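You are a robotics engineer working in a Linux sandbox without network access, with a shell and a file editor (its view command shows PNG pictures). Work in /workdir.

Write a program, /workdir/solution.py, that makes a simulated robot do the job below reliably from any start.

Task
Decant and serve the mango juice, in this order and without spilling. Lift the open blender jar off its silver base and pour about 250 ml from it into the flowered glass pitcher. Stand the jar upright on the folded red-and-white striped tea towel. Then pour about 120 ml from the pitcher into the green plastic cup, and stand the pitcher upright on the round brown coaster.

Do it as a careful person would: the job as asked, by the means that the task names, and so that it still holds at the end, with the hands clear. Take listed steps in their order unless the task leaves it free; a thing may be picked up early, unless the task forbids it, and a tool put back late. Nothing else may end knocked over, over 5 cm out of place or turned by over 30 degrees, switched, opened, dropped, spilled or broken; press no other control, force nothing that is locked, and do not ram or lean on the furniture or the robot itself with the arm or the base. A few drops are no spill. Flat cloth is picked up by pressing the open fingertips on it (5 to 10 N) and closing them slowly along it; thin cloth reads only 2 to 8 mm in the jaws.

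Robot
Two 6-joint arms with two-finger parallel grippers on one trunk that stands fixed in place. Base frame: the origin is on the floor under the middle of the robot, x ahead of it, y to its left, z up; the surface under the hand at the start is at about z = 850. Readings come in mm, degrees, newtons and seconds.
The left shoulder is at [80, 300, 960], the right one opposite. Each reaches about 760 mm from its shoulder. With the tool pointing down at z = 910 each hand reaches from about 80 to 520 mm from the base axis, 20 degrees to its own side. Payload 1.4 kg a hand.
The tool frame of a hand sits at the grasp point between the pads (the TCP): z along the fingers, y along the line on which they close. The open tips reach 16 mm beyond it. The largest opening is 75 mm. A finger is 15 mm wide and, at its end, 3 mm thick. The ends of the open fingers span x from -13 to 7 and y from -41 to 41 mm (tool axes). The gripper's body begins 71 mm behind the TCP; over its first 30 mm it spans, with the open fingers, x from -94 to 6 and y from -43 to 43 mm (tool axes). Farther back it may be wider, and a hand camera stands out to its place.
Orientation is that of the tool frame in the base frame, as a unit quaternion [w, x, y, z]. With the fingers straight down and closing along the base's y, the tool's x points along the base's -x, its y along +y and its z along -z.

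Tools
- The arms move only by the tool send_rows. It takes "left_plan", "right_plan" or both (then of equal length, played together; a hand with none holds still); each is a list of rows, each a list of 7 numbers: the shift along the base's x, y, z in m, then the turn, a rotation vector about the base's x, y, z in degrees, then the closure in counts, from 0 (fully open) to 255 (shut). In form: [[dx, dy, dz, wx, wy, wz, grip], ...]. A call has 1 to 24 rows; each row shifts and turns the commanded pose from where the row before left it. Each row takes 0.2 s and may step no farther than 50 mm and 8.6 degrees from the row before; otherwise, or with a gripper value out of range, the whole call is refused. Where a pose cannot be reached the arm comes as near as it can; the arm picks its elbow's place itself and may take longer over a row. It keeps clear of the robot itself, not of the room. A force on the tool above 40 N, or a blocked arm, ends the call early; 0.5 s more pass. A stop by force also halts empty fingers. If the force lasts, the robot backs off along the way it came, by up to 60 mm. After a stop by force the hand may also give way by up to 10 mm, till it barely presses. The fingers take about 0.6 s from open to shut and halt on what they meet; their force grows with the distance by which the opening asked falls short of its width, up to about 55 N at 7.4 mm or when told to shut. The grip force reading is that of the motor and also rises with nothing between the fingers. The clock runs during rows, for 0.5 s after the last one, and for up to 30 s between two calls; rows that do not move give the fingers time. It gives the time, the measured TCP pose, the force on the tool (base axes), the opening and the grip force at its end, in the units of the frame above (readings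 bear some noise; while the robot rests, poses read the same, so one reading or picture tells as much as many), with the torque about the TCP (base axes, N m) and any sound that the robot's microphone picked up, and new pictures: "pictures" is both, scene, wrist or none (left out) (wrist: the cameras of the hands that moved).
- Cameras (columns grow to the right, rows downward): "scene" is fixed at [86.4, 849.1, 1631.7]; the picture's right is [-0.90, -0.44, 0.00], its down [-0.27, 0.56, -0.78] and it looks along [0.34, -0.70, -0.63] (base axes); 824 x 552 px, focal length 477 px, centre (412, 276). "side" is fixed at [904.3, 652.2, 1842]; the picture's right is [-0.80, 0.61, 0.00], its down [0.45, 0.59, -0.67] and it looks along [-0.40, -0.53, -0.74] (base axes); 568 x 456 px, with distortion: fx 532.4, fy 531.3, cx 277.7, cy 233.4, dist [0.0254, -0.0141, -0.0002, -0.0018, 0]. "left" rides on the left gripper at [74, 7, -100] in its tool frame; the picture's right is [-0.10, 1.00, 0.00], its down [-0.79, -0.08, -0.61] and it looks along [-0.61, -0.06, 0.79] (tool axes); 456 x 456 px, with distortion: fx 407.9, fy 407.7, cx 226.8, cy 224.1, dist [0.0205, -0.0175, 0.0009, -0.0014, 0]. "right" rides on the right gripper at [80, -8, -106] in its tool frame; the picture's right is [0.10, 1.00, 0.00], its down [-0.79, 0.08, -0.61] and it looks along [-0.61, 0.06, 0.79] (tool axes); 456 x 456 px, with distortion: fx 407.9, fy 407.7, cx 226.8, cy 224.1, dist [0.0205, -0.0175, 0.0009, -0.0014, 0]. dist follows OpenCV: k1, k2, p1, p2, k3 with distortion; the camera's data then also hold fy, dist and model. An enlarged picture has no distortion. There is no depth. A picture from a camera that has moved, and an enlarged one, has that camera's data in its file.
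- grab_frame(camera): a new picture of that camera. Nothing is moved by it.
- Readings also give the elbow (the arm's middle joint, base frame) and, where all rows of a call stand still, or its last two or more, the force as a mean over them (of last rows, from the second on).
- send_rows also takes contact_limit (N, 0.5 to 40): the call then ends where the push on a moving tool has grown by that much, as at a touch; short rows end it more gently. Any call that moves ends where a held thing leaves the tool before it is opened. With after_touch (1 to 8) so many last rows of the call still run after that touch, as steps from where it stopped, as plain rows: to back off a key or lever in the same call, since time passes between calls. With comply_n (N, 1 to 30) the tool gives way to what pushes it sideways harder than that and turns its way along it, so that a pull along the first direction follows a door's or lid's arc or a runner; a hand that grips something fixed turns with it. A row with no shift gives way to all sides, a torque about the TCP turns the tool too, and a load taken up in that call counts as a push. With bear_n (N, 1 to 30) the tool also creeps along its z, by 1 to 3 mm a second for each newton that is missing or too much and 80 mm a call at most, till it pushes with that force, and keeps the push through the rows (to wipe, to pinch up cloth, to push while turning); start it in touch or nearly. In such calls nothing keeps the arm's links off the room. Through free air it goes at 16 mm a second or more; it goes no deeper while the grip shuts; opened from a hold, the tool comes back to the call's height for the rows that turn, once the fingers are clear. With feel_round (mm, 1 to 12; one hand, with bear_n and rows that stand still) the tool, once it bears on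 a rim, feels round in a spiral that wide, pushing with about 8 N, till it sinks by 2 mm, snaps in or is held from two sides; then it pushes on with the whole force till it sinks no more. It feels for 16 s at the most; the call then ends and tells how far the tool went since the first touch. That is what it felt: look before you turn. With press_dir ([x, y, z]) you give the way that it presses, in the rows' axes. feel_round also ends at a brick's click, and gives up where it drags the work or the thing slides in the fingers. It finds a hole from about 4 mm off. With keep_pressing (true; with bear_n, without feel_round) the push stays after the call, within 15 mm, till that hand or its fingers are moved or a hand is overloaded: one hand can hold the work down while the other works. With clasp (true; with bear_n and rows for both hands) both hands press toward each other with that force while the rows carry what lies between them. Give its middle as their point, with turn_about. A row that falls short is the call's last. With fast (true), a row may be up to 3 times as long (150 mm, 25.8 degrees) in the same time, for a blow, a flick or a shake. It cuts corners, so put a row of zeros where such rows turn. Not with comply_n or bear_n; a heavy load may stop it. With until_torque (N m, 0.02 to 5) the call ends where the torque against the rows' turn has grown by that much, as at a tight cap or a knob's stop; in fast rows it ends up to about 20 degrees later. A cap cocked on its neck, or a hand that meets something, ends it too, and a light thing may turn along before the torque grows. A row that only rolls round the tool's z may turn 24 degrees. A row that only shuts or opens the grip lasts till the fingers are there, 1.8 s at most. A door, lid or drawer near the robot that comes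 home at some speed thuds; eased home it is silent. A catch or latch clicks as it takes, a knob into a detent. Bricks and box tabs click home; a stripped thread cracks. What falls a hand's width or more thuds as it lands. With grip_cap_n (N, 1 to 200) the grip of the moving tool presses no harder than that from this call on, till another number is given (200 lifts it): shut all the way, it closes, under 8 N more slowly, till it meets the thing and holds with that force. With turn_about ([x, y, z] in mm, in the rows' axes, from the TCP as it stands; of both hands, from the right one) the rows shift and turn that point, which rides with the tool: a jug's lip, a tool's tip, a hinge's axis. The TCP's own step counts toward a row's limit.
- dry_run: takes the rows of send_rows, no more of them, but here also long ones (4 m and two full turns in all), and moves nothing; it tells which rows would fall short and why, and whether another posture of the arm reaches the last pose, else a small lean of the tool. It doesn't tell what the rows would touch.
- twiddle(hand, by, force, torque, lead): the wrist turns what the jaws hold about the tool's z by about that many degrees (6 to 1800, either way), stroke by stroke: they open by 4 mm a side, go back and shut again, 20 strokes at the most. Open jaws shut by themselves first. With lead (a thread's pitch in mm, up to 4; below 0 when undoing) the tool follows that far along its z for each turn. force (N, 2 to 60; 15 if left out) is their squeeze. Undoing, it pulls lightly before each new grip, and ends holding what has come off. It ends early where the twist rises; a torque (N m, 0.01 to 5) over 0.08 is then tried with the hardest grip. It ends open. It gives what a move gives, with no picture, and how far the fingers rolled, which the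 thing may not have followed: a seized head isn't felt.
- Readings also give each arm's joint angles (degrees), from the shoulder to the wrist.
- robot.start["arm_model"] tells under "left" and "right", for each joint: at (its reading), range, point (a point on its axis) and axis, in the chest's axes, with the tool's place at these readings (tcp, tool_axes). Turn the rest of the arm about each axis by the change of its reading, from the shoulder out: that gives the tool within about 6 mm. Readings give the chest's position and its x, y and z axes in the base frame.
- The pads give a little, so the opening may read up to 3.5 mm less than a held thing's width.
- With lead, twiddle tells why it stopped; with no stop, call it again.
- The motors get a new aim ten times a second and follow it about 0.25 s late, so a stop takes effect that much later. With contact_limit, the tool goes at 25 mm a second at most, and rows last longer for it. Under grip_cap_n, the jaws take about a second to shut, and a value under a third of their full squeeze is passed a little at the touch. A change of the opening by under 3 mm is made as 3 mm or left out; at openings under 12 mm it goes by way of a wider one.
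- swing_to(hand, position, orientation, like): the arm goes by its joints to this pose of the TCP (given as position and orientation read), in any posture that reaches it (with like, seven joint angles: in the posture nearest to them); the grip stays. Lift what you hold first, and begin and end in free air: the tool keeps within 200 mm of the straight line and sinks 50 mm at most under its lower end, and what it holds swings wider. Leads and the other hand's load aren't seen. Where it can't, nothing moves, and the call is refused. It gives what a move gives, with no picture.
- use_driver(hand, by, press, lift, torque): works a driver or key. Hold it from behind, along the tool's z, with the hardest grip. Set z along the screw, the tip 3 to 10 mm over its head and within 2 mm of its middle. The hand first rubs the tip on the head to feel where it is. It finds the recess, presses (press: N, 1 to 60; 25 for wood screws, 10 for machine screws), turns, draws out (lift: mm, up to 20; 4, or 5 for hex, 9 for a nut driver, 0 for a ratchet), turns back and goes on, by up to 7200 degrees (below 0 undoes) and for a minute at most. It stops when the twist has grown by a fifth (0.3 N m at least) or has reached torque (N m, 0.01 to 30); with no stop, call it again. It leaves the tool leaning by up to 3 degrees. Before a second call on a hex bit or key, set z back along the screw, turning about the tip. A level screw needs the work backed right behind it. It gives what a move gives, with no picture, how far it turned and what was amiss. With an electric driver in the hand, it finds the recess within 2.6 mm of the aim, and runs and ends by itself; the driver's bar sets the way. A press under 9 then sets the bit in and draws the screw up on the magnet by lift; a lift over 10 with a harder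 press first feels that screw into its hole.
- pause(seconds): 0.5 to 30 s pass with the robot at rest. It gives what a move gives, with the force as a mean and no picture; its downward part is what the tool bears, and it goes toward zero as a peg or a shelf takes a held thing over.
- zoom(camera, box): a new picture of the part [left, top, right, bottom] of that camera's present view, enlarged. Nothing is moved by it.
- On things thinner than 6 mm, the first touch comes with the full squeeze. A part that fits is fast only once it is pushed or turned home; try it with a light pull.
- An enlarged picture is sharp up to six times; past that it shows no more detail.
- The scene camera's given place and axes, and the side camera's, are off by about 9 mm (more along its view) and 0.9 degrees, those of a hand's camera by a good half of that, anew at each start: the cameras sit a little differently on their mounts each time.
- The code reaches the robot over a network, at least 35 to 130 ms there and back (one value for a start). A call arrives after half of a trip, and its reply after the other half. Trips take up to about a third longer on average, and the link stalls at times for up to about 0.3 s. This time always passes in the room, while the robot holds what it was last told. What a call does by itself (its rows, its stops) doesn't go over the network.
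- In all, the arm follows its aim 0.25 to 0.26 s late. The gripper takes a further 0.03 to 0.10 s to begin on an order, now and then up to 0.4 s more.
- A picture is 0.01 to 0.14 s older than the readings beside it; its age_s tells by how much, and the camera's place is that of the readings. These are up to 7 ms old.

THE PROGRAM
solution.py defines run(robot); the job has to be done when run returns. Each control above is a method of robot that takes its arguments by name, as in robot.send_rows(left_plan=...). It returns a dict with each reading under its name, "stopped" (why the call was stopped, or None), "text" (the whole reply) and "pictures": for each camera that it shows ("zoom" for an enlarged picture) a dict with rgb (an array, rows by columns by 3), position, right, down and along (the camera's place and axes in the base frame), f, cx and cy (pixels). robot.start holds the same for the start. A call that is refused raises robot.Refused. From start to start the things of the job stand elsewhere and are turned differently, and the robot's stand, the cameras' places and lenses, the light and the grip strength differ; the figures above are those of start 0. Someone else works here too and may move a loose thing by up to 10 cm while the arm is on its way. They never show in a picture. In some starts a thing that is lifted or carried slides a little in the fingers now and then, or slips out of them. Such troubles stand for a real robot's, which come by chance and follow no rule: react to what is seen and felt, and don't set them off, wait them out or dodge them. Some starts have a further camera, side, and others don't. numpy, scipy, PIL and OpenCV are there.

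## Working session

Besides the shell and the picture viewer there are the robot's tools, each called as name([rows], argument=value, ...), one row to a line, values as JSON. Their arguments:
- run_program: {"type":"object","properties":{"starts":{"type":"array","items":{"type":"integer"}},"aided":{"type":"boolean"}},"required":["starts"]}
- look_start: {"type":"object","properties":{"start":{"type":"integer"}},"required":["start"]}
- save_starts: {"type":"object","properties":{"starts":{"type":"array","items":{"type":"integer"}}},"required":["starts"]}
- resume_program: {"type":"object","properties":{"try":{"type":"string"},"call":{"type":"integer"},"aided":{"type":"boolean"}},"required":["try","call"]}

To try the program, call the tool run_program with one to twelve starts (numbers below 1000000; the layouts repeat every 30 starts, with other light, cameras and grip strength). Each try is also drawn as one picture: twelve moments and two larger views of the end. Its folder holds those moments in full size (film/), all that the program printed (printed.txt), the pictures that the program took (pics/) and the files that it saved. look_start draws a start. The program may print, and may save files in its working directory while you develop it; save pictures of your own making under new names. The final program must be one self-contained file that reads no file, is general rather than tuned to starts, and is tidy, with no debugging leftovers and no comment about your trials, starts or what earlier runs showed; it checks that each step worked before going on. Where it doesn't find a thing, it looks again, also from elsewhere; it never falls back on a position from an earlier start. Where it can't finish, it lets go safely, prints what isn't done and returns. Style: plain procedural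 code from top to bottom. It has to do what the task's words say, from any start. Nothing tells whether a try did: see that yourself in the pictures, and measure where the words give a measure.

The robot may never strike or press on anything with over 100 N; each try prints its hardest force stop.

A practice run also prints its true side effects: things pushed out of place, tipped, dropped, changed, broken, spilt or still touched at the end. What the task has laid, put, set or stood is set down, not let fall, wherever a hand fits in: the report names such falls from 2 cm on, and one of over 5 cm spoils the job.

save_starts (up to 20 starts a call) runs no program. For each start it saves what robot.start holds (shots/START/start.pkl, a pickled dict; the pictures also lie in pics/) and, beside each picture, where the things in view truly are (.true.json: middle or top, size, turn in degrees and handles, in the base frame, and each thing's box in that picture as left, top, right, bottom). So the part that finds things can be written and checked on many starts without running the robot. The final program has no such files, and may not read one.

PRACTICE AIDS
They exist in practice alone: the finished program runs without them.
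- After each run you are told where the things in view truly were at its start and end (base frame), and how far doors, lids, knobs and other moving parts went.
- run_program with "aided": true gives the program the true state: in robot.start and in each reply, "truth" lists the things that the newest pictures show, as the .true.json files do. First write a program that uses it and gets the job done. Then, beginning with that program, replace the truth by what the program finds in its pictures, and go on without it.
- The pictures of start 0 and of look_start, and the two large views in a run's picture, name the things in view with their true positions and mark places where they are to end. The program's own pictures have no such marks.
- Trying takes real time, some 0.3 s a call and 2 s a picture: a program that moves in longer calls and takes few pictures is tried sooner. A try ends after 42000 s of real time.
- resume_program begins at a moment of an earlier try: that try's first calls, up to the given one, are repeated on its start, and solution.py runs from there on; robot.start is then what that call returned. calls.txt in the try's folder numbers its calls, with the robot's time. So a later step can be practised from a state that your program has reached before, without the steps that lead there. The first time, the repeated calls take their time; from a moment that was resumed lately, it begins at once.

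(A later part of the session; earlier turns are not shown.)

```bash
cd /workdir && cat src/h_task.py
```

```text
# ---------------------------------------------------------------- looking round

def rest_pose(hand):
    return shift(290, 430 * HANDS[hand], 1230) @ pointing(15 * HANDS[hand], 35)


def rest(hand):
    if size(place(located(hand) - rest_pose(hand))) > 40:
        travel(hand, rest_pose(hand))


def raise_arms():
    """Lift both hands straight up out of the things, then draw them back."""
    for hand in HANDS:
        check_fingers(hand)
        x, y, z = place(located(hand))
        pitches, path = np.arange(90, 15, -5), []
        for height in np.linspace(z + 40, COUNTER + 290, 6):
            tools = shift(x, y, height) @ pointing(0, pitches)
            wanted = np.interp(height, [COUNTER + 130, COUNTER + 290], [90, 45])
            fit = np.minimum(joint_room(hand, joints_for(hand, tools)), 4) - np.abs(pitches - wanted) / 50
            path.append(tools[np.argmax(fit)])
        slide(hand, np.array(path + [rest_pose(hand)]), pace=1.4)
        check_fingers(hand)


def move_to_look(hand, points, elevation, distance, balls, avoid=None):
    """Bring an empty hand's camera to where it sees the points; tells whether it could."""
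    avoid = together(other_arm(hand), avoid) if avoid else other_arm(hand)
    for tool in viewpoints(hand, points, elevation, distance, balls, avoid):
        try:
            path = route(hand, joints_for(hand, tool))
        except GiveUp:
            continue
        S[hand]["opening"] = 75.0
        go(hand, path)
        return True
    return False


def free_hands(name):
    """The empty hands, the one nearest to a thing first."""
    hands = [hand for hand in HANDS if not S[hand]["holds"]]
    return sorted(hands, key=lambda hand: -HANDS[hand] * place(located(name))[1])


def close_look(hand, name, elevation):
    """Pictures of a standing thing from a hand that is brought near it, and from the fixed cameras."""
    move_to_look(hand, outline_of(name), elevation, 350, blockers(hand, name))
    return pictures(fixed_cameras() + [hand], name)


def inspect(name, first=None):
    """Make sure where a standing thing is, from one place after another."""
    hands = sorted(free_hands(name), key=lambda hand: hand != first)
    for elevation in (20 if name == "jar" else 35, 55):
        for hand in hands:
            if recognised(name, close_look(hand, name, elevation)):
                return hand
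            rest(hand)
    raise GiveUp(f"cannot see the {name}")


def sweep(bands, elevation):
    """Pictures of the counter's front and of its back from each hand, for these distances to its side."""
    views = []
    for hand, side in HANDS.items():
        for xs, zs, rise in (([360, 520, 680], [30], elevation), ([720, 820], [160, 340], elevation - 35)):
            for y in bands:
                points = np.stack(grid(xs, side * y + np.array([-150, 0, 150]), COUNTER + np.array(zs)), -1)
                if move_to_look(hand, points, rise, 490, blockers(hand)):
                    views.append(snap(hand))
            bands = bands[::-1]
        rest(hand)
    return views


def survey():
    """Find the things of the job and the tumblers that stand among them."""
    tiles = [np.stack(grid([340, 820], [y - 190, y + 190], [COUNTER, COUNTER + 230]), -1) for y in (-560, -190, 190, 540)]
    views = [view for camera in fixed_cameras() for tile in tiles if (view := snap(camera, tile, 10))]
    for bands, elevation in (([400, 120], 50), ([600, 260, -40], 65), ([500, 180], 38)):
        views += sweep(bands, elevation)
        for name in ("jar", "cup", "pitcher", "towel", "coaster"):
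            found = [] if name in S["found"] else candidates(name, views, WORKTOP, COUNTER + JAR_SEAT * (name == "jar"))
            if found and found[0][0] > 1.4 * SURE:
                pin(name, found[0][1], views)
        if len(S["found"]) == 5:
            break
    else:
        raise GiveUp("cannot find all the things; found: " + ", ".join(S["found"]))
    S["found"].append("blender")
    believe("blender", shift(z=-JAR_SEAT) @ located("jar"), standing_spread(5, 1))
    for name in ("jar", "pitcher"):
        close = []
        for elevation, hand in [(elevation, hand) for elevation in (25, 50) for hand in free_hands(name)]:
            close += close_look(hand, name, elevation)
            rest(hand)
            if find_handle(name, close):
                break
        else:
            raise GiveUp(f"cannot see the handle of the {name}")
        views += close
        if name == "jar":
            weigh_jar(close)
    believe("blender", shift(z=-JAR_SEAT) @ located("jar"), standing_spread(5, 1))
    hand = free_hands("cup")[0]
    move_to_look(hand, outline_of("cup") + [110, 0, 0], 45, 420, blockers(hand))
    views.append(snap(hand))
    rest(hand)
    for k, (score, point) in enumerate(candidates("glass", views, WORKTOP, COUNTER)):
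        if score > 7 and gap(point[None] + 60 * UP, 0.0, standing()) > 25:
            pin(f"glass {k}", point, views)
    S["clutter"] = SURVEYED


def weigh_jar(views):
    """Tell from the pictures how much juice the jar holds."""
    found = juice_in("jar", views)[0]
    if found:
        volumes, errors = np.array(found).T
        S["juice"]["jar"] = np.clip(np.average(volumes, weights=errors ** -2), JAR_POUR, 900)


def moved(name, before, mm=20.0):
    off = between(before, located(name))
    return size(off[:3]) > mm or (name in HANDLE and size(off[3:]) > 0.6 * mm)


def approach(hand, T, name):
    """Travel to the pose T by a standing thing; False if that turns out on the way to have moved."""
    before = located(name)
    path = route(hand, joints_for(hand, T))
    far = np.flatnonzero(size(place(tool_at(hand, path) - T)) > 130)
    if len(far) > 4:
        go(hand, path[:far[-1] + 1])
        look(fixed_cameras() + list(HANDS), name)
        if moved(name, before):
            return False
        path = path[far[-1] + 1:]
    go(hand, path)
    return True


# ---------------------------------------------------------------- taking and leaving a vessel

JAW_GAP = 42.0      # the opening for going round a handle or a rim


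def reach_grasp(hand, name, grasp):
    """Guide the open jaws round a grasp by the hand's camera; False if the vessel is not there."""
    planned, way = located(name), way_in(grasp)
    S[hand]["opening"] = 75.0
    if not approach(hand, planned @ way[0], name):
        return False
    for step, stop in enumerate((0, 0, 2, 4)):
        if stop == 2:
            set_jaws(hand, JAW_GAP)
        slide(hand, located(name) @ way[max(stop - 1, 0):stop + 1], pace=0.45)
        settle(hand)
        seen = look([hand] + fixed_cameras() * (step == 0), name)
        if (stop == 0 and not seen) or moved(name, planned, 35):
            slide(hand, planned @ way[stop::-1], pace=0.5)
            return False
    slide(hand, located(name) @ grasp, pace=0.3)
    settle(hand)
    return True


def draw_off(hand, grasp):
    """Open the jaws and take them back from a grasp."""
    relax(hand)
    S[hand].update(holds=None, load=NO_LOAD)
    set_jaws(hand, JAW_GAP)
    slide(hand, located(hand) @ inv(grasp) @ way_out(grasp), pace=0.45)


def check_hold(hand, *cameras):
    """See how the vessel sits in the hand."""
    name = S[hand]["holds"]
    if not look([hand, *cameras], name) and not look(fixed_cameras() + [OTHER[hand]], name):
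        doubt(name, grip_spread(name, 3, 3))


def grip_and_lift(hand, name, grasp, height):
    """Shut the jaws, take over the vessel's weight bit by bit and raise it; False if they hold nothing."""
    arm = S[hand]
    set_jaws(hand, 0.0)
    if not 1.5 < arm["width"] < 24:
        draw_off(hand, grasp)
        return False
    relax(hand)
    arm.update(holds=name, gripped=arm["width"], grasp=grasp, taken=located(name))
    hang(name, hand)
    doubt(name, grip_spread(name, 3, 2))
    look([hand], name)
    for share in (0.35, 0.6, 0.8, 1):
        slide(hand, shift(z=1.5) @ aimed(hand), load=share * load_of(name, holding(hand)[1]), rows=4)
    slide(hand, shift(z=min(height, 22) - 3) @ aimed(hand), pace=0.2)
    doubt(name, grip_spread(name, 3, 2))
    check_hold(hand, *fixed_cameras())
    if height > 22:
        slide(hand, shift(z=height - 22) @ aimed(hand), pace=0.45)
    return True


def put(hand, pose, **how):
    """Move the held vessel through the given poses."""
    slide(hand, pose @ holding(hand)[1], **how)


def let_go(hand, spot, grasp):
    """Lower the held vessel till the spot bears it, open the jaws and draw the hand off."""
    name, load = S[hand]["holds"], S[hand]["load"]
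    slide(hand, shift(z=-6) @ upright(spot, yaw_of(located(hand) @ inv(grasp))) @ grasp, pace=0.15)
    for share in (0.65, 0.3, 0):
        follow(hand, S[hand]["aim"], load=share * load, rows=4)
    T = located(name)
    believe(name, upright([*place(T)[:2], spot[2]], yaw_of(T)), standing_spread(10, 8) + spread([0, 0, 2], 0))
    draw_off(hand, grasp)


def regain(name):
    """After a slip, take the hand away and find the vessel; it must have stayed upright."""
    hand = S["parent"][name]
    T, taken = located(name), S[hand]["taken"]
    z = taken[2, 3] if size(place(T - taken)[:2]) < 60 else COUNTER + 5
    believe(name, upright([*place(T)[:2], z], yaw_of(T)), spread([12, 12, 4], [2, 2, 8]))
    draw_off(hand, S[hand]["grasp"])
    inspect(name, hand)


def shift_pitcher(options, keep_clear):
    """Take the pitcher by its rim, and turn and shift it just over the counter."""
    hand, grasp, goal = choose_shift(options, keep_clear)
    rest(OTHER[hand])
    if reach_grasp(hand, "pitcher", grasp):
        start = located("pitcher")
        if grip_and_lift(hand, "pitcher", grasp, 14):
            put(hand, shift(z=16) @ blend(start, goal, 6), pace=0.5)
            check_hold(hand)
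            let_go(hand, place(goal), holding(hand)[1])
    inspect("pitcher", hand)


def ready_pitcher(into):
    """See to it that the pitcher's handle can be reached and that it leaves room for the jar."""
    options, keep_clear = serving_options("pitcher", into, "coaster"), None
    if on_blender():
        hand, grasp, _ = choose_grasp("jar", serving_options("jar", "pitcher", "towel"), ["pitcher"])
        keep_clear = swept(hand, located("jar") @ way_in(grasp))
    for wanted in (5.5, 4, 3, TIGHT) if keep_clear else (TIGHT, TIGHT, 0):
        beside = gap(*keep_clear, {"pitcher": located("pitcher")}) / 2.5 if keep_clear else ROOMY
        if min(choose_grasp("pitcher", options)[2], beside) >= wanted:
            return
        shift_pitcher(options, keep_clear)


def look_round():
    """Check by the fixed cameras where the loose things stand."""
    for name in ("pitcher", "cup", "coaster", "towel"):
        if not S["parent"][name] and size(place(located(name) - located("jar"))[:2]) > 50:
            look(fixed_cameras(), name)


def pick_up(name, into, onto):
    """Lift a vessel by its handle and bring it clear of where it stood."""
    for _ in range(5):
        look_round()
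        ready_pitcher(into if name == "pitcher" else "cup")
        hand, grasp, free = choose_grasp(name, serving_options(name, into, onto))
        if free < -3:
            raise GiveUp(f"the handle of the {name} is out of reach")
        rest(OTHER[hand])
        before = located(name)
        if inspect(name, hand) != hand or moved(name, before):
            rest(OTHER[hand])
            hand, grasp, _ = choose_grasp(name, serving_options(name, into, onto))
        if reach_grasp(hand, name, grasp) and grip_and_lift(hand, name, grasp, lift_of(name)):
            if name == "jar" and on_blender():
                inward = 60 * unit((ARM_ROOT * [1, HANDS[hand], 1] - place(located(hand))) * [1, 1, 0])
                put(hand, shift(*np.array([inward * 0.2 + 8 * UP, inward + 28 * UP]).T) @ located(name), pace=0.3)
            check_hold(hand)
            return
    raise GiveUp(f"could not grip the {name}")


def standing_grasp(hand, spot):
    """The yaw for standing a vessel down, and how far it must lean for the arm to have room."""
    name, held = holding(hand)
    around = standing("towel", "coaster")
    for share in (0, 0.25, 0.5, 0.75, 1):
        free = stand_room(hand, name, eased(held, S[hand]["grasp"], share), spot, around)
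        if free.max() > 3:
            break
    return best_yaw(free, yaw_of(located(name))), share


def stand(name, onto):
    """Stand the held vessel upright on the middle of a flat thing; tells whether it is there."""
    hand = S["parent"][name]
    watcher, before = OTHER[hand], located(onto)
    rest(watcher)
    yaw, share = standing_grasp(hand, top_of(onto))
    held = eased(holding(hand)[1], S[hand]["grasp"], share)
    column = shift(z=np.array([0, 70, CARRY_HEIGHT - top_of(onto)[2]])) @ upright(top_of(onto), yaw)
    if not approach(hand, column[-1] @ held, onto):
        return False
    points = np.concatenate([carry(shift(z=30) @ column[0], skin(name)), outline_of(onto)])
    move_to_look(watcher, points, 25, 400, blockers(watcher, name), swept(hand, column @ held, name, held))
    cameras = [hand, watcher] + fixed_cameras()
    if not look(cameras, onto, name):
        inspect(onto)
        rest(watcher)
    for height in (50, 16):
        if moved(onto, before):
            break
        held = eased(holding(hand)[1], S[hand]["grasp"], share)
        slide(hand, shift(z=height) @ upright(top_of(onto), yaw) @ held, pace=0.5)
        settle(hand, 2.5)
        look(cameras, name, onto)
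    if moved(onto, before):
        slide(hand, column[-1] @ held, pace=0.5)
        return False
    let_go(hand, top_of(onto), eased(holding(hand)[1], S[hand]["grasp"], share))
    if not look(cameras, name, onto):
        inspect(name)
    rest(watcher)
    rest(hand)
    return size(place(located(name) - located(onto))[:2]) < OFF_CENTRE[onto]


OFF_CENTRE = {"towel": 35.0, "coaster": 22.0}


def put_aside(hand):
    """Stand the held vessel on a free place of the counter."""
    name, held = holding(hand)
    spots = np.stack(grid([400, 460], HANDS[hand] * np.arange(-100, 500, 60), [COUNTER]), -1)
    free = [min(stand_room(hand, name, held, spot, standing()).max(), gap(spot[None], 60.0, standing()) / 2.5)
            for spot in spots]
    spot = spots[np.argmax(free)]
    yaw, share = standing_grasp(hand, spot)
    held = eased(held, S[hand]["grasp"], share)
    travel(hand, upright([*spot[:2], CARRY_HEIGHT], yaw) @ held)
    slide(hand, upright(spot + 20 * UP, yaw) @ held, pace=0.5)
    let_go(hand, spot, held)


# ---------------------------------------------------------------- pouring
#
# The juice is poured in a few short tilts.  After each, the vessel keeps what its shape holds at
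# that tilt and some more, which is learnt from the level that the juice has reached.

HELD_BACK = {"jar": (50.0, 35.0), "pitcher": (45.0, 20.0)}      # that extra, and its doubt
ENOUGH = 0.95


def tilt_to(hand, into, yaw, tilt, pace):
    """Tilt the held vessel along its path over the mouth of another."""
    name, held = holding(hand)
    tilts = np.linspace(S["tilt"], tilt, 2 + int(abs(tilt - S["tilt"]) / 10))[1:]
    S["tilt"] = tilt
    slide(hand, pour_tools(name, top_of(into), yaw, tilts, held, S[hand]["grasp"]), pace=pace,
          load=load_of(name, held, tilt))


def watch_pour(hand, into, yaw, tilts):
    """Place the free hand's camera to see the lip, the mouth under it and the juice."""
    name, held = holding(hand)
    poses = pouring(name, top_of(into), yaw, tilts)
    lip = carry(poses[-1], skin(name)[skin(name)[:, 2] > 150])
    juice = carry(located(into), ring(30, 100, 60) if into == "cup" else ring(60, 22, 60))
    balls = together(blockers(*HANDS, name, into), screen_of(name, poses[0]),
                     arm_balls(hand, joints_for(hand, poses[0] @ held)))
    tools = pour_tools(name, top_of(into), yaw, np.arange(0, tilts[-1] + 15, 12), held, S[hand]["grasp"])
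    elevation, distance = (62, 340) if into == "cup" else (22, 420)
    move_to_look(OTHER[hand], np.concatenate([lip, outline_of(into), juice]), elevation, distance, balls,
                 swept(hand, tools, name, held))


def take_level(into, views, poured):
    """Correct what is thought to have been poured by the level in the pictures."""
    found, least = juice_in(into, views)
    if not found and poured > least:
        found = [(0.8 * least, 0.25 * least)]
    for volume, error in sorted(found, key=lambda reading: abs(reading[0] - poured)):
        if abs(volume - poured) < 4 * np.sqrt(S["doubt"] + error ** 2):
            gain = S["doubt"] / (S["doubt"] + error ** 2)
            S["held back"] -= gain * (volume - poured)
            poured, S["doubt"] = poured + gain * (volume - poured), (1 - gain) * S["doubt"]
    return poured


def pour_once(hand, name, into, yaw, amount):
    """One tilt that should pour the amount, and back to where nothing runs."""
    juice = S["juice"]
    tilt = min(tilt_keeping(name, juice[name] - amount - S["held back"]), POUR_PATH[name][-1, 0])
    back = tilt_keeping(name, juice[name] - amount) - 22
    tilt_to(hand, into, yaw, tilt - 9, 0.6)
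    tilt_to(hand, into, yaw, tilt, 0.2)
    wait(1.2)
    flown = max(juice[name] - kept_at(name, tilt_of(located(name))) - S["held back"], 0)
    juice[name], juice[into] = juice[name] - flown, juice[into] + flown
    tilt_to(hand, into, yaw, back, 0.6)
    wait(1.5)
    S["doubt"] += (0.04 * juice[into] + 3) ** 2


def pour(name, into, amount):
    """Tilt the held vessel over another until that has got the amount; False if that has moved."""
    hand, juice = S["parent"][name], S["juice"]
    held, planned, before = holding(hand)[1], S[hand]["grasp"], located(into)
    cameras = [hand, OTHER[hand]] + fixed_cameras()
    rest(OTHER[hand])
    free = pour_room(hand, name, held, planned, top_of(into), standing("towel", "coaster"))
    yaw = best_yaw(free, yaw_of(located(name)))
    if not approach(hand, pour_tools(name, top_of(into), yaw, 0.0, held, planned), into):
        return False
    onset = tilt_keeping(name, juice[name])
    watch_pour(hand, into, yaw, np.array([onset - 18, onset + 12]))
    if not look(cameras, into, name):
        inspect(into)
        watch_pour(hand, into, yaw, np.array([onset - 18, onset + 12]))
    S["tilt"] = 0.0
    try:
        for tilt in (0.55 * onset, onset - 18):
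            if moved(into, before, 30):
                return False
            tilt_to(hand, into, yaw, tilt, 0.6)
            settle(hand, 3)
            look(cameras, into, name)
        for _ in range(7):
            if juice[into] > ENOUGH * amount or moved(into, before, 30):
                break
            pour_once(hand, name, into, yaw, min(amount - juice[into], 0.62 * amount))
            look(cameras, into, name)
            views = [view for view in pictures(cameras[1:], into, margin=20) if take_fit(fit_to(view, into, into))]
            poured = take_level(into, views, juice[into])
            juice[name], juice[into] = juice[name] + juice[into] - poured, poured
        else:
            raise GiveUp(f"the {name} gives no more juice")
        return juice[into] > ENOUGH * amount
    finally:
        if S["tilt"] and S[hand]["squeeze"] > 10:
            tilt_to(hand, into, yaw, 0.0, 0.7)
            check_hold(hand, OTHER[hand])


# ---------------------------------------------------------------- the job

STEPS = ["pour from the jar into the pitcher", "stand the jar on the towel",
         "pour from the pitcher into the cup", "stand the pitcher on the coaster"]


def serve(name, into, onto, amount):
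    """Pour from a vessel and stand it down; a step that something gets in the way of is begun anew."""
    S["held back"], S["doubt"] = HELD_BACK[name][0], HELD_BACK[name][1] ** 2
    poured, stops = False, 0
    for _ in range(14):
        try:
            if not S["parent"][name]:
                pick_up(name, None if poured else into, onto)
            elif not poured:
                poured = pour(name, into, amount)
                S["done"] += int(poured)
            elif stand(name, onto):
                S["done"] += 1
                return
        except Slipped:
            regain(next(S[hand]["holds"] for hand in HANDS if S[hand]["holds"]))
        except Stopped:
            stops += 1
            if stops > 2:
                raise
    raise GiveUp(f"too many troubles with the {name}")


def wind_up():
    """Stand down whatever is still held, and take the hands away."""
    for hand in sorted(HANDS, key=lambda hand: bool(S[hand]["holds"])):
        try:
            if S[hand]["holds"]:
                put_aside(hand)
            rest(hand)
        except (GiveUp, S["robot"].Refused) as why:
            print(f"The {hand} arm stays where it is: {why}.")


def run(robot):
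    begin(robot)
    try:
        raise_arms()
        survey()
        serve("jar", "pitcher", "towel", JAR_POUR)
        serve("pitcher", "cup", "coaster", CUP_POUR)
    except (GiveUp, robot.Refused) as why:
        print(f"Stopped: {why}. Not done: {'; '.join(STEPS[S['done']:])}.")
        wind_up()
```

```bash
cd /workdir && cat src/e_plan.py src/f_view.py
```

```text
# ---------------------------------------------------------------- room to move

ROOMY = 9.0         # room is counted in degrees to a joint limit, or in units of 2.5 mm of gap
TIGHT = 1.5
CARRY_HEIGHT = COUNTER + 150
# From which x on unknown things may stand how high: before the survey, and after it.
UNSURVEYED = ([230, 330, 600, 680], [0, 225, 225, 390])
SURVEYED = ([510, 580], [0, 125])


def cones_of(poses):
    """The cones (x, y, z0, z1, r0, r1) that cover the given standing things."""
    rows = [[*carry(T, [[x, 0, 0]])[0, :2], T[2, 3] + z0, T[2, 3] + z1, r0, r1]
            for name, T in poses.items() for x, z0, z1, r0, r1 in BULK[name.split()[0]]]
    return np.array(rows).reshape(-1, 6)


def standing(*without):
    """The poses of all known things that no hand holds."""
    return {name: located(name) for name in S["found"]
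            if name not in without and not S["parent"][name]}


def gap(points, radii, poses):
    """The least distance from balls (..., n, 3) to the given standing things."""
    least = np.full(points.shape[:-2], 500.0)
    for x, y, z0, z1, r0, r1 in cones_of(poses):
        z = points[..., 2]
        side = np.hypot(points[..., 0] - x, points[..., 1] - y) - np.interp(z, [z0, z1], [r0, r1])
        end = np.maximum(z - z1, z0 - z)
        d = np.hypot(np.maximum(side, 0), np.maximum(end, 0)) + np.minimum(np.maximum(side, end), 0)
        least = np.minimum(least, (d - radii).min(-1))
    return least


def ball_gap(points, radii, centres, others):
    d = (points ** 2).sum(-1)[..., None] + (centres ** 2).sum(-1) - 2 * points @ centres.T
    return ((np.sqrt(np.maximum(d, 0)) - others).min(-1) - radii).min(-1)


def moving_balls(hand, q, name=None, grasp=None):
    """Balls round an arm in the postures q, and round what it holds."""
    centres, radii = arm_balls(hand, q)
    if name is None:
        return centres, radii
    points = carry(tool_at(hand, q) @ inv(grasp), skin(name))
    return np.concatenate([centres, points], -2), np.r_[radii, np.full(points.shape[-2], 3.0)]


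def holding(hand):
    """What a hand holds and the tool's pose in that thing's frame, or two times None."""
    name = S[hand]["holds"]
    return (name, inv(S["pose"][name])) if name else (None, None)


def room(hand, q, poses, name=None, grasp=None, load=NO_LOAD, avoid=None):
    """The room of an arm in the postures q among standing things and the balls to avoid."""
    centres, radii = moving_balls(hand, q, name, grasp)
    arm = len(arm_balls(hand, np.zeros(6))[1])
    clear = np.minimum(gap(centres, radii, poses), (centres[..., :arm, 2] - radii[:arm]).min(-1) - COUNTER)
    if avoid is not None:
        clear = np.minimum(clear, ball_gap(centres, radii, *avoid) - 10)
    return np.minimum(joint_room(hand, q, load), clear / 2.5)


def headroom(hand, q):
    """The room of an arm over the height up to which things may stand that are not known."""
    centres, radii = arm_balls(hand, q)
    reach, heights = S["clutter"]
    return (centres[..., 2] - radii - COUNTER - np.interp(centres[..., 0] + radii, reach, heights)).min(-1) / 2.5


def other_arm(hand):
    other = OTHER[hand]
    return moving_balls(other, S[other]["aim"], *holding(other))


def shortfall(free, enough):
    """How much room each path lacks at its worst; near its ends it needs no more than it has there."""
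    t = np.linspace(0, 1, free.shape[1])
    wanted = np.minimum(enough, np.minimum(free[0, 0] + 20 * t, free[0, -1] + 20 * (1 - t)))
    return np.maximum(wanted - free, 0).max(-1)


def route(hand, goal):
    """Postures that lead round all obstacles to the posture goal; a held vessel stays upright."""
    start, rng = S[hand]["aim"], S["random"]
    name, grasp = holding(hand)
    t = np.linspace(0, 1, 37)
    bumps = np.stack([np.interp(t, [0, 1 / 3, 2 / 3], [0, 1, 0]), np.interp(t, [1 / 3, 2 / 3, 1], [0, 1, 0])], -1)
    for width, count in ((0, 1), (0.5, 60), (1, 150), (1.8, 300)):
        detours = bumps @ (rng.normal(size=(count, 2, 6)) * 0.6 + rng.normal(size=(count, 1, 6))) * width
        if name:
            A, B = tool_at(hand, np.stack([start, goal])) @ inv(grasp)
            vessel = nudge(A, t[:, None] * between(A, B) + detours * [50, 50, 40, 0, 0, 12])
            q = joints_for(hand, vessel @ grasp)
        else:
            q = start + t[:, None] * (goal - start) + detours * [16, 18, 18, 20, 16, 10]
        lack = shortfall(room(hand, q, standing(), name, grasp, S[hand]["load"], other_arm(hand)), ROOMY)
        lack = np.maximum(lack, shortfall(headroom(hand, q), 0))
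        if name:
            lowest = min(A[2, 3], B[2, 3], CARRY_HEIGHT) - 5
            lack = np.maximum(lack, (lowest - vessel[..., 2, 3].min(-1)) / 2.5)
        best = np.argmin(size(np.diff(q, axis=1)).sum(-1) + 100 * lack)
        if lack[best] < 1 + 2 * width:
            return q[best]
    raise GiveUp(f"no free way for the {hand} arm")


# ---------------------------------------------------------------- choosing grasps and poses

YAWS = np.arange(-180, 180, 7.5)


def way_in(grasp):
    """Tool poses that lead to a grasp: from behind a handle, or from above the rim."""
    share = np.linspace(1, 0, 5)
    if grasp[2, 3] > 190:
        return shift(z=45 * share) @ grasp
    back = -62 * unit(grasp[:3, 2] * [1, 1, 0])
    return shift(back[0] * share, back[1] * share, 14 * share) @ grasp


def way_out(grasp):
    """The way back from a grasp; the fingers dip, which lifts the camera off the counter."""
    dip = max(np.degrees(np.arcsin(grasp[2, 2])) + 8, 0)
    return way_in(grasp)[::-1] @ turn("y", np.linspace(0, dip, 5))


def pick_room(hand, name, poses, grasp, around, lift):
    """The room for taking a vessel that stands at any of the poses."""
    free = room(hand, joints_for(hand, poses[..., None, :, :] @ way_in(grasp)[::2]), around).min(-1)
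    raised = shift(z=np.array([0, lift])) @ poses[..., None, :, :] @ grasp
    loaded = joint_room(hand, joints_for(hand, raised), load_of(name, grasp)).min(-1)
    return np.minimum(free, loaded)


def eased(held, planned, share):
    """A grasp that makes up for a share of a slide by letting the vessel lean on its foot's edge."""
    lean = between(held, planned)[3:5]
    return nudge(np.eye(4), np.multiply.outer(share, np.r_[0, 0, size(lean), lean, 0])) @ held


def pour_tools(name, mouth, yaw, tilts, held, planned):
    """The tool's poses for pouring; the nearer upright, the more the vessel may lean."""
    return pouring(name, mouth, yaw, tilts) @ eased(held, planned, np.clip(1 - tilts / 55, 0, 1))


def pour_room(hand, name, grasp, planned, mouth, around):
    """For each of YAWS, the room for tilting a vessel over a mouth."""
    tilts = np.array([0, 25, 50, 65, 75, 85, POUR_PATH[name][-1, 0]])
    q = joints_for(hand, pour_tools(name, mouth, YAWS[:, None], tilts, grasp, planned))
    free = joint_room(hand, q).min(-1)
    near = free > 0
    free[near] = room(hand, q[near], around, name, grasp, load_of(name, grasp, 30)).min(-1)
    return free


def stand_room(hand, name, grasp, spot, around):
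    """For each of YAWS, the room for standing a vessel on a spot and drawing the hand off."""
    down = upright(spot, YAWS)
    q = joints_for(hand, shift(z=np.array([0, 60, CARRY_HEIGHT - spot[2]])) @ down[:, None] @ grasp)
    free = room(hand, q, around, name, grasp).min(-1)
    free = np.minimum(free, joint_room(hand, q, load_of(name, grasp)).min(-1) + 10)
    return np.minimum(free, room(hand, joints_for(hand, down @ way_out(grasp)[-1]), around)) + 1


def best_yaw(free, near):
    """The yaw with enough room that is the least turn away from the yaw near."""
    turned = np.abs((YAWS - near + 180) % 360 - 180)
    k = np.argmax(np.minimum(free, 2 * ROOMY) - turned / 30)
    if free[k] < -2:
        raise GiveUp("the place is out of reach or too crowded")
    return YAWS[k]


def on_blender():
    return size(place(located("jar") - located("blender"))[:2]) < 50


def lift_of(name):
    return 22.0 if name == "jar" and on_blender() else CARRY_HEIGHT - COUNTER


def around_later(name):
    """The things that will stand round a vessel when its turn comes."""
    around = standing(name, "towel", "coaster")
    if name == "pitcher" and on_blender():
        around["jar"] = upright(top_of("towel"), 90)
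    return around


def serving_options(name, into, onto):
    """Each (hand, grasp, room for the pour and for standing the vessel down afterwards)."""
    around, options = around_later(name), []
    for hand in HANDS:
        for grasp in handle_grasps(name):
            free = stand_room(hand, name, grasp, top_of(onto), around).max()
            if free > 0 and into:
                free = min(free, pour_room(hand, name, grasp, grasp, top_of(into), around).max())
            options.append((hand, grasp, free))
    return options


def grasp_rooms(name, poses, options, ignore=()):
    """The room of each option (first axis) for a vessel that stands at each of the poses."""
    around = {k: T for k, T in around_later(name).items() if k not in ignore}
    return np.array([np.minimum(free, pick_room(hand, name, poses, grasp, around, lift_of(name)))
                     if free > 0 else np.full(poses.shape[:-2], free - 50.0)
                     for hand, grasp, free in options])


def liking(options):
    """Better is a nearly level grasp that turns the spout toward the other hand's camera."""
    return np.array([-4 * abs(grasp[2, 2] + 0.1) - 3 * (grasp[1, 2] * HANDS[hand] > 0)
                     for hand, grasp, _ in options])


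def choose_grasp(name, options, ignore=()):
    """The hand and the handle grasp with the most room, and that room."""
    free = grasp_rooms(name, located(name), options, ignore)
    k = np.argmax(np.minimum(free, 1.6 * ROOMY) + liking(options))
    return options[k][0], options[k][1], free[k]


def choose_shift(options, keep_clear):
    """How to move the pitcher by its rim: its handle within easy reach, clear of some balls."""
    now = located("pitcher")
    dx, dy, dyaw = grid([0, -40, -80, -120], [-60, 0, 60], np.arange(-105, 106, 15))
    moves = np.stack([dx, dy, 0 * dx, 0 * dx, 0 * dx, dyaw], -1)
    ways = nudge(now, moves[:, None] * np.linspace(0, 1, 6)[:, None])
    around = standing("pitcher")
    clear = gap(carry(ways, skin("pitcher")), 0.0, around)
    clear = np.minimum(clear[:, -1], clear[:, 1:].min(-1) + 10) / 2.5
    on_counter = ways[:, -1, 0, 3] > min(place(located(k))[0] for k in ("cup", "coaster")) + 40
    gain = (np.minimum(grasp_rooms("pitcher", ways[:, -1], options), ROOMY) + liking(options)[:, None]).max(0)
    if keep_clear is not None:
        beside = gap(carry(inv(ways[:, -1]), keep_clear[0]), keep_clear[1], {"pitcher": np.eye(4)})
        gain = np.minimum(gain, beside / 2.5)
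    gain = np.where(on_counter | (dx == 0), gain, -99) - np.hypot(dx, dy) / 80 - np.abs(dyaw) / 60
    best = (-np.inf,)
    for hand in HANDS:
        for grasp in rim_grasps():
            start = pick_room(hand, "pitcher", now, grasp, around, 20)
            if start < TIGHT:
                continue
            q = joints_for(hand, shift(z=15) @ ways @ grasp)
            free = room(hand, q, around, load=load_of("pitcher", grasp)).min(-1)
            free = np.minimum(np.minimum(free, start), clear)
            score = gain + 2 * np.minimum(free - 0.7 * ROOMY, 0) - 12 * grasp[2, 2]
            score[free < TIGHT] = -np.inf
            if score.max() > best[0]:
                best = (score.max(), hand, grasp, ways[np.argmax(score), -1])
    if len(best) == 1:
        raise GiveUp("the pitcher is out of reach")
    return best[1:]


def swept(hand, tools, name=None, grasp=None):
    """The balls that an arm passes through in the given tool poses."""
    centres, radii = moving_balls(hand, joints_for(hand, tools), name, grasp)
    return centres.reshape(-1, 3), np.tile(radii, len(tools))


# ---------------------------------------------------------------- pictures and viewpoints

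# The inner and the outer edge of a finger as its camera sees them, y counted outward from the pad.
FINGER_EDGES = (np.array([(-1.8, 0.3, 17.7), (-15.5, 0.1, 3), (-33.8, 1.2, -18.1), (-52, 2.4, -38)]),
                np.array([(6.1, 2, 19.8), (6.2, 7.2, -10.7), (7.4, 24.2, -54.9)]))
PALM = np.array([[8, -70, -62], [8, 70, -62], [8, 70, -95], [8, -70, -95]])


def finger_edges(side, width):
    return [(edge + [0, width / 2, 0]) * [1, side, 1] for edge in FINGER_EDGES]


def project(view, points):
    """Pixels of points given in the camera's frame."""
    return points[..., :2] / np.maximum(points[..., 2:], 1) * view["f"] + [view["cx"], view["cy"]]


def own_fingers(view, hand, width):
    """A mask of where a hand hides the view of its own camera."""
    mask = np.zeros(view["size"][::-1], np.uint8)
    parts = [PALM]
    for side in (1, -1):
        inner, outer = finger_edges(side, width)
        parts.append(np.vstack([inner, inner[-1] - [30, 0, 36], outer[-1] - [0, 0, 25], outer[::-1]]))
    for part in parts:
        cv2.fillPoly(mask, [project(view, carry(inv(S["pose"][hand + " camera"]), part)).astype(np.int32)], 1)
    return mask


def screen_of(name, T):
    z, radii = np.array(SCREEN[name], float).T
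    return carry(T, z[:, None] * UP), radii


def blockers(*without):
    """Balls round the arms and the things that may hide something from a camera."""
    arms = [arm_balls(hand, posture(hand)) for hand in HANDS if hand not in without]
    things = [screen_of(name, located(name)) for name in S["found"] if name in SCREEN and name not in without]
    return together((np.zeros((0, 3)), []), *arms, *things)


def hidden(eye, points, balls):
    """Which points (n, 3) lie behind a ball as seen from each eye (..., 3)."""
    rays, offsets = points - eye[..., None, :], balls[0] - eye[..., None, :]
    along = unit(rays) @ np.swapaxes(offsets, -1, -2)
    aside = (offsets ** 2).sum(-1)[..., None, :] - along ** 2
    return ((aside < balls[1] ** 2) & (along > 0) & (along < size(rays)[..., None] - balls[1] / 2)).any(-1)


def in_sight(camera, poses, points, balls):
    """Which points a camera would see from each of the poses."""
    lens = S["lens"][camera]
    local = carry(inv(poses), points)
    pixels = project(lens, local).astype(int)
    seen = (local[..., 2] > 50) & (pixels > 12).all(-1) & (pixels < lens["size"] - 12).all(-1)
    if camera in HANDS:
        pixels = np.clip(pixels, 0, lens["size"] - 1)
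        seen &= own_fingers(lens, camera, 75)[pixels[..., 1], pixels[..., 0]] == 0
    return seen & ~hidden(place(poses), points, balls)


def viewpoints(hand, points, elevation, distance, balls, avoid):
    """The best few tool poses from which a hand's camera sees the points past the balls."""
    rng, root = S["random"], ARM_ROOT * [1, HANDS[hand], 1]
    trials = rng.uniform([60, -520, -40, -125, -18, -9], [600, 520, 560, 125, 6, 9], (9000, 6))
    for step in (30, 15, 8):
        eyes = root + trials[:, :3]
        ray = points.mean(0) - eyes
        rise = np.degrees(np.arcsin(-unit(ray)[:, 2]))
        cameras = (upright(eyes, np.degrees(np.arctan2(ray[:, 1], ray[:, 0]))) @ turn("y", 90 + rise)
                   @ turn("z", 90 + trials[:, 3]) @ turn("x", trials[:, 4]) @ turn("y", trials[:, 5]))
        tools = cameras @ inv(S["pose"][hand + " camera"])
        q = joints_for(hand, tools)
        score = -abs(rise - elevation) / 40 - 0.8 * np.log(size(ray) / distance) ** 2
        score -= size(q - S[hand]["aim"]) / 1500 + size(trials[:, 4:] + [6, 0]) / 150
        wrist = carry(tools, WRIST_IN_TOOL[None])[:, 0] - root
        free = (joint_room(hand, q) > 5) & (headroom(hand, q) > 0) & (size(wrist[:, :2]) > 130) & (wrist[:, 0] > 0)
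        keep = np.flatnonzero(free)[np.argsort(-score[free])][:900]
        clear = [room(hand, part, standing(), avoid=(avoid[0], avoid[1] + 20)) > 5
                 for part in np.array_split(q[keep], 12)]
        keep = keep[np.concatenate(clear)]
        keep = keep[np.argsort(-score[keep] - 2.5 * in_sight(hand, cameras[keep], points, balls).mean(-1))][:40]
        kept = trials[keep]
        trials = np.repeat(kept, 30, 0) + rng.normal(size=(30 * len(kept), 6)) * step * [1, 1, 1, 0.6, 0.15, 0.15]
        trials = np.vstack([kept, trials])
    return tools[keep[::7]]


def snap(camera, points=None, margin=30.0):
    """A picture from a camera, enlarged round the given points; None if they are out of view."""
    lens = S["lens"][camera]
    low, high = np.zeros(2), lens["size"]
    if points is not None:
        local = carry(inv(located(camera + " camera")), points)
        pixels = project(lens, local)
        pad = margin * lens["f"] / max(local[:, 2].mean(), 50)
        low, high = np.clip([pixels.min(0) - pad, pixels.max(0) + pad], 0, lens["size"])
        if (high - low).min() < 25:
            return None
    reply = S["robot"].zoom(camera=camera, box=[int(v) for v in (*low, *high)])
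    view = reply["pictures"]["zoom"]
    return dict(view, camera=camera, size=np.array(view["rgb"].shape[1::-1]), read=S["read"],
                widths={hand: S[hand]["width"] for hand in HANDS})


def outline_of(*names):
    return np.concatenate([carry(located(name), skin(name)) for name in names])


def fixed_cameras():
    return [camera for camera in S["lens"] if camera not in HANDS]


def pictures(cameras, *names, margin=100.0):
    """Pictures of the things from those of the cameras that have some of them in sight."""
    points = outline_of(*names)
    views = [snap(camera, points, margin) for camera in cameras
             if in_sight(camera, located(camera + " camera"), points, blockers(camera, *names)).mean() > 0.04]
    return [view for view in views if view]
```

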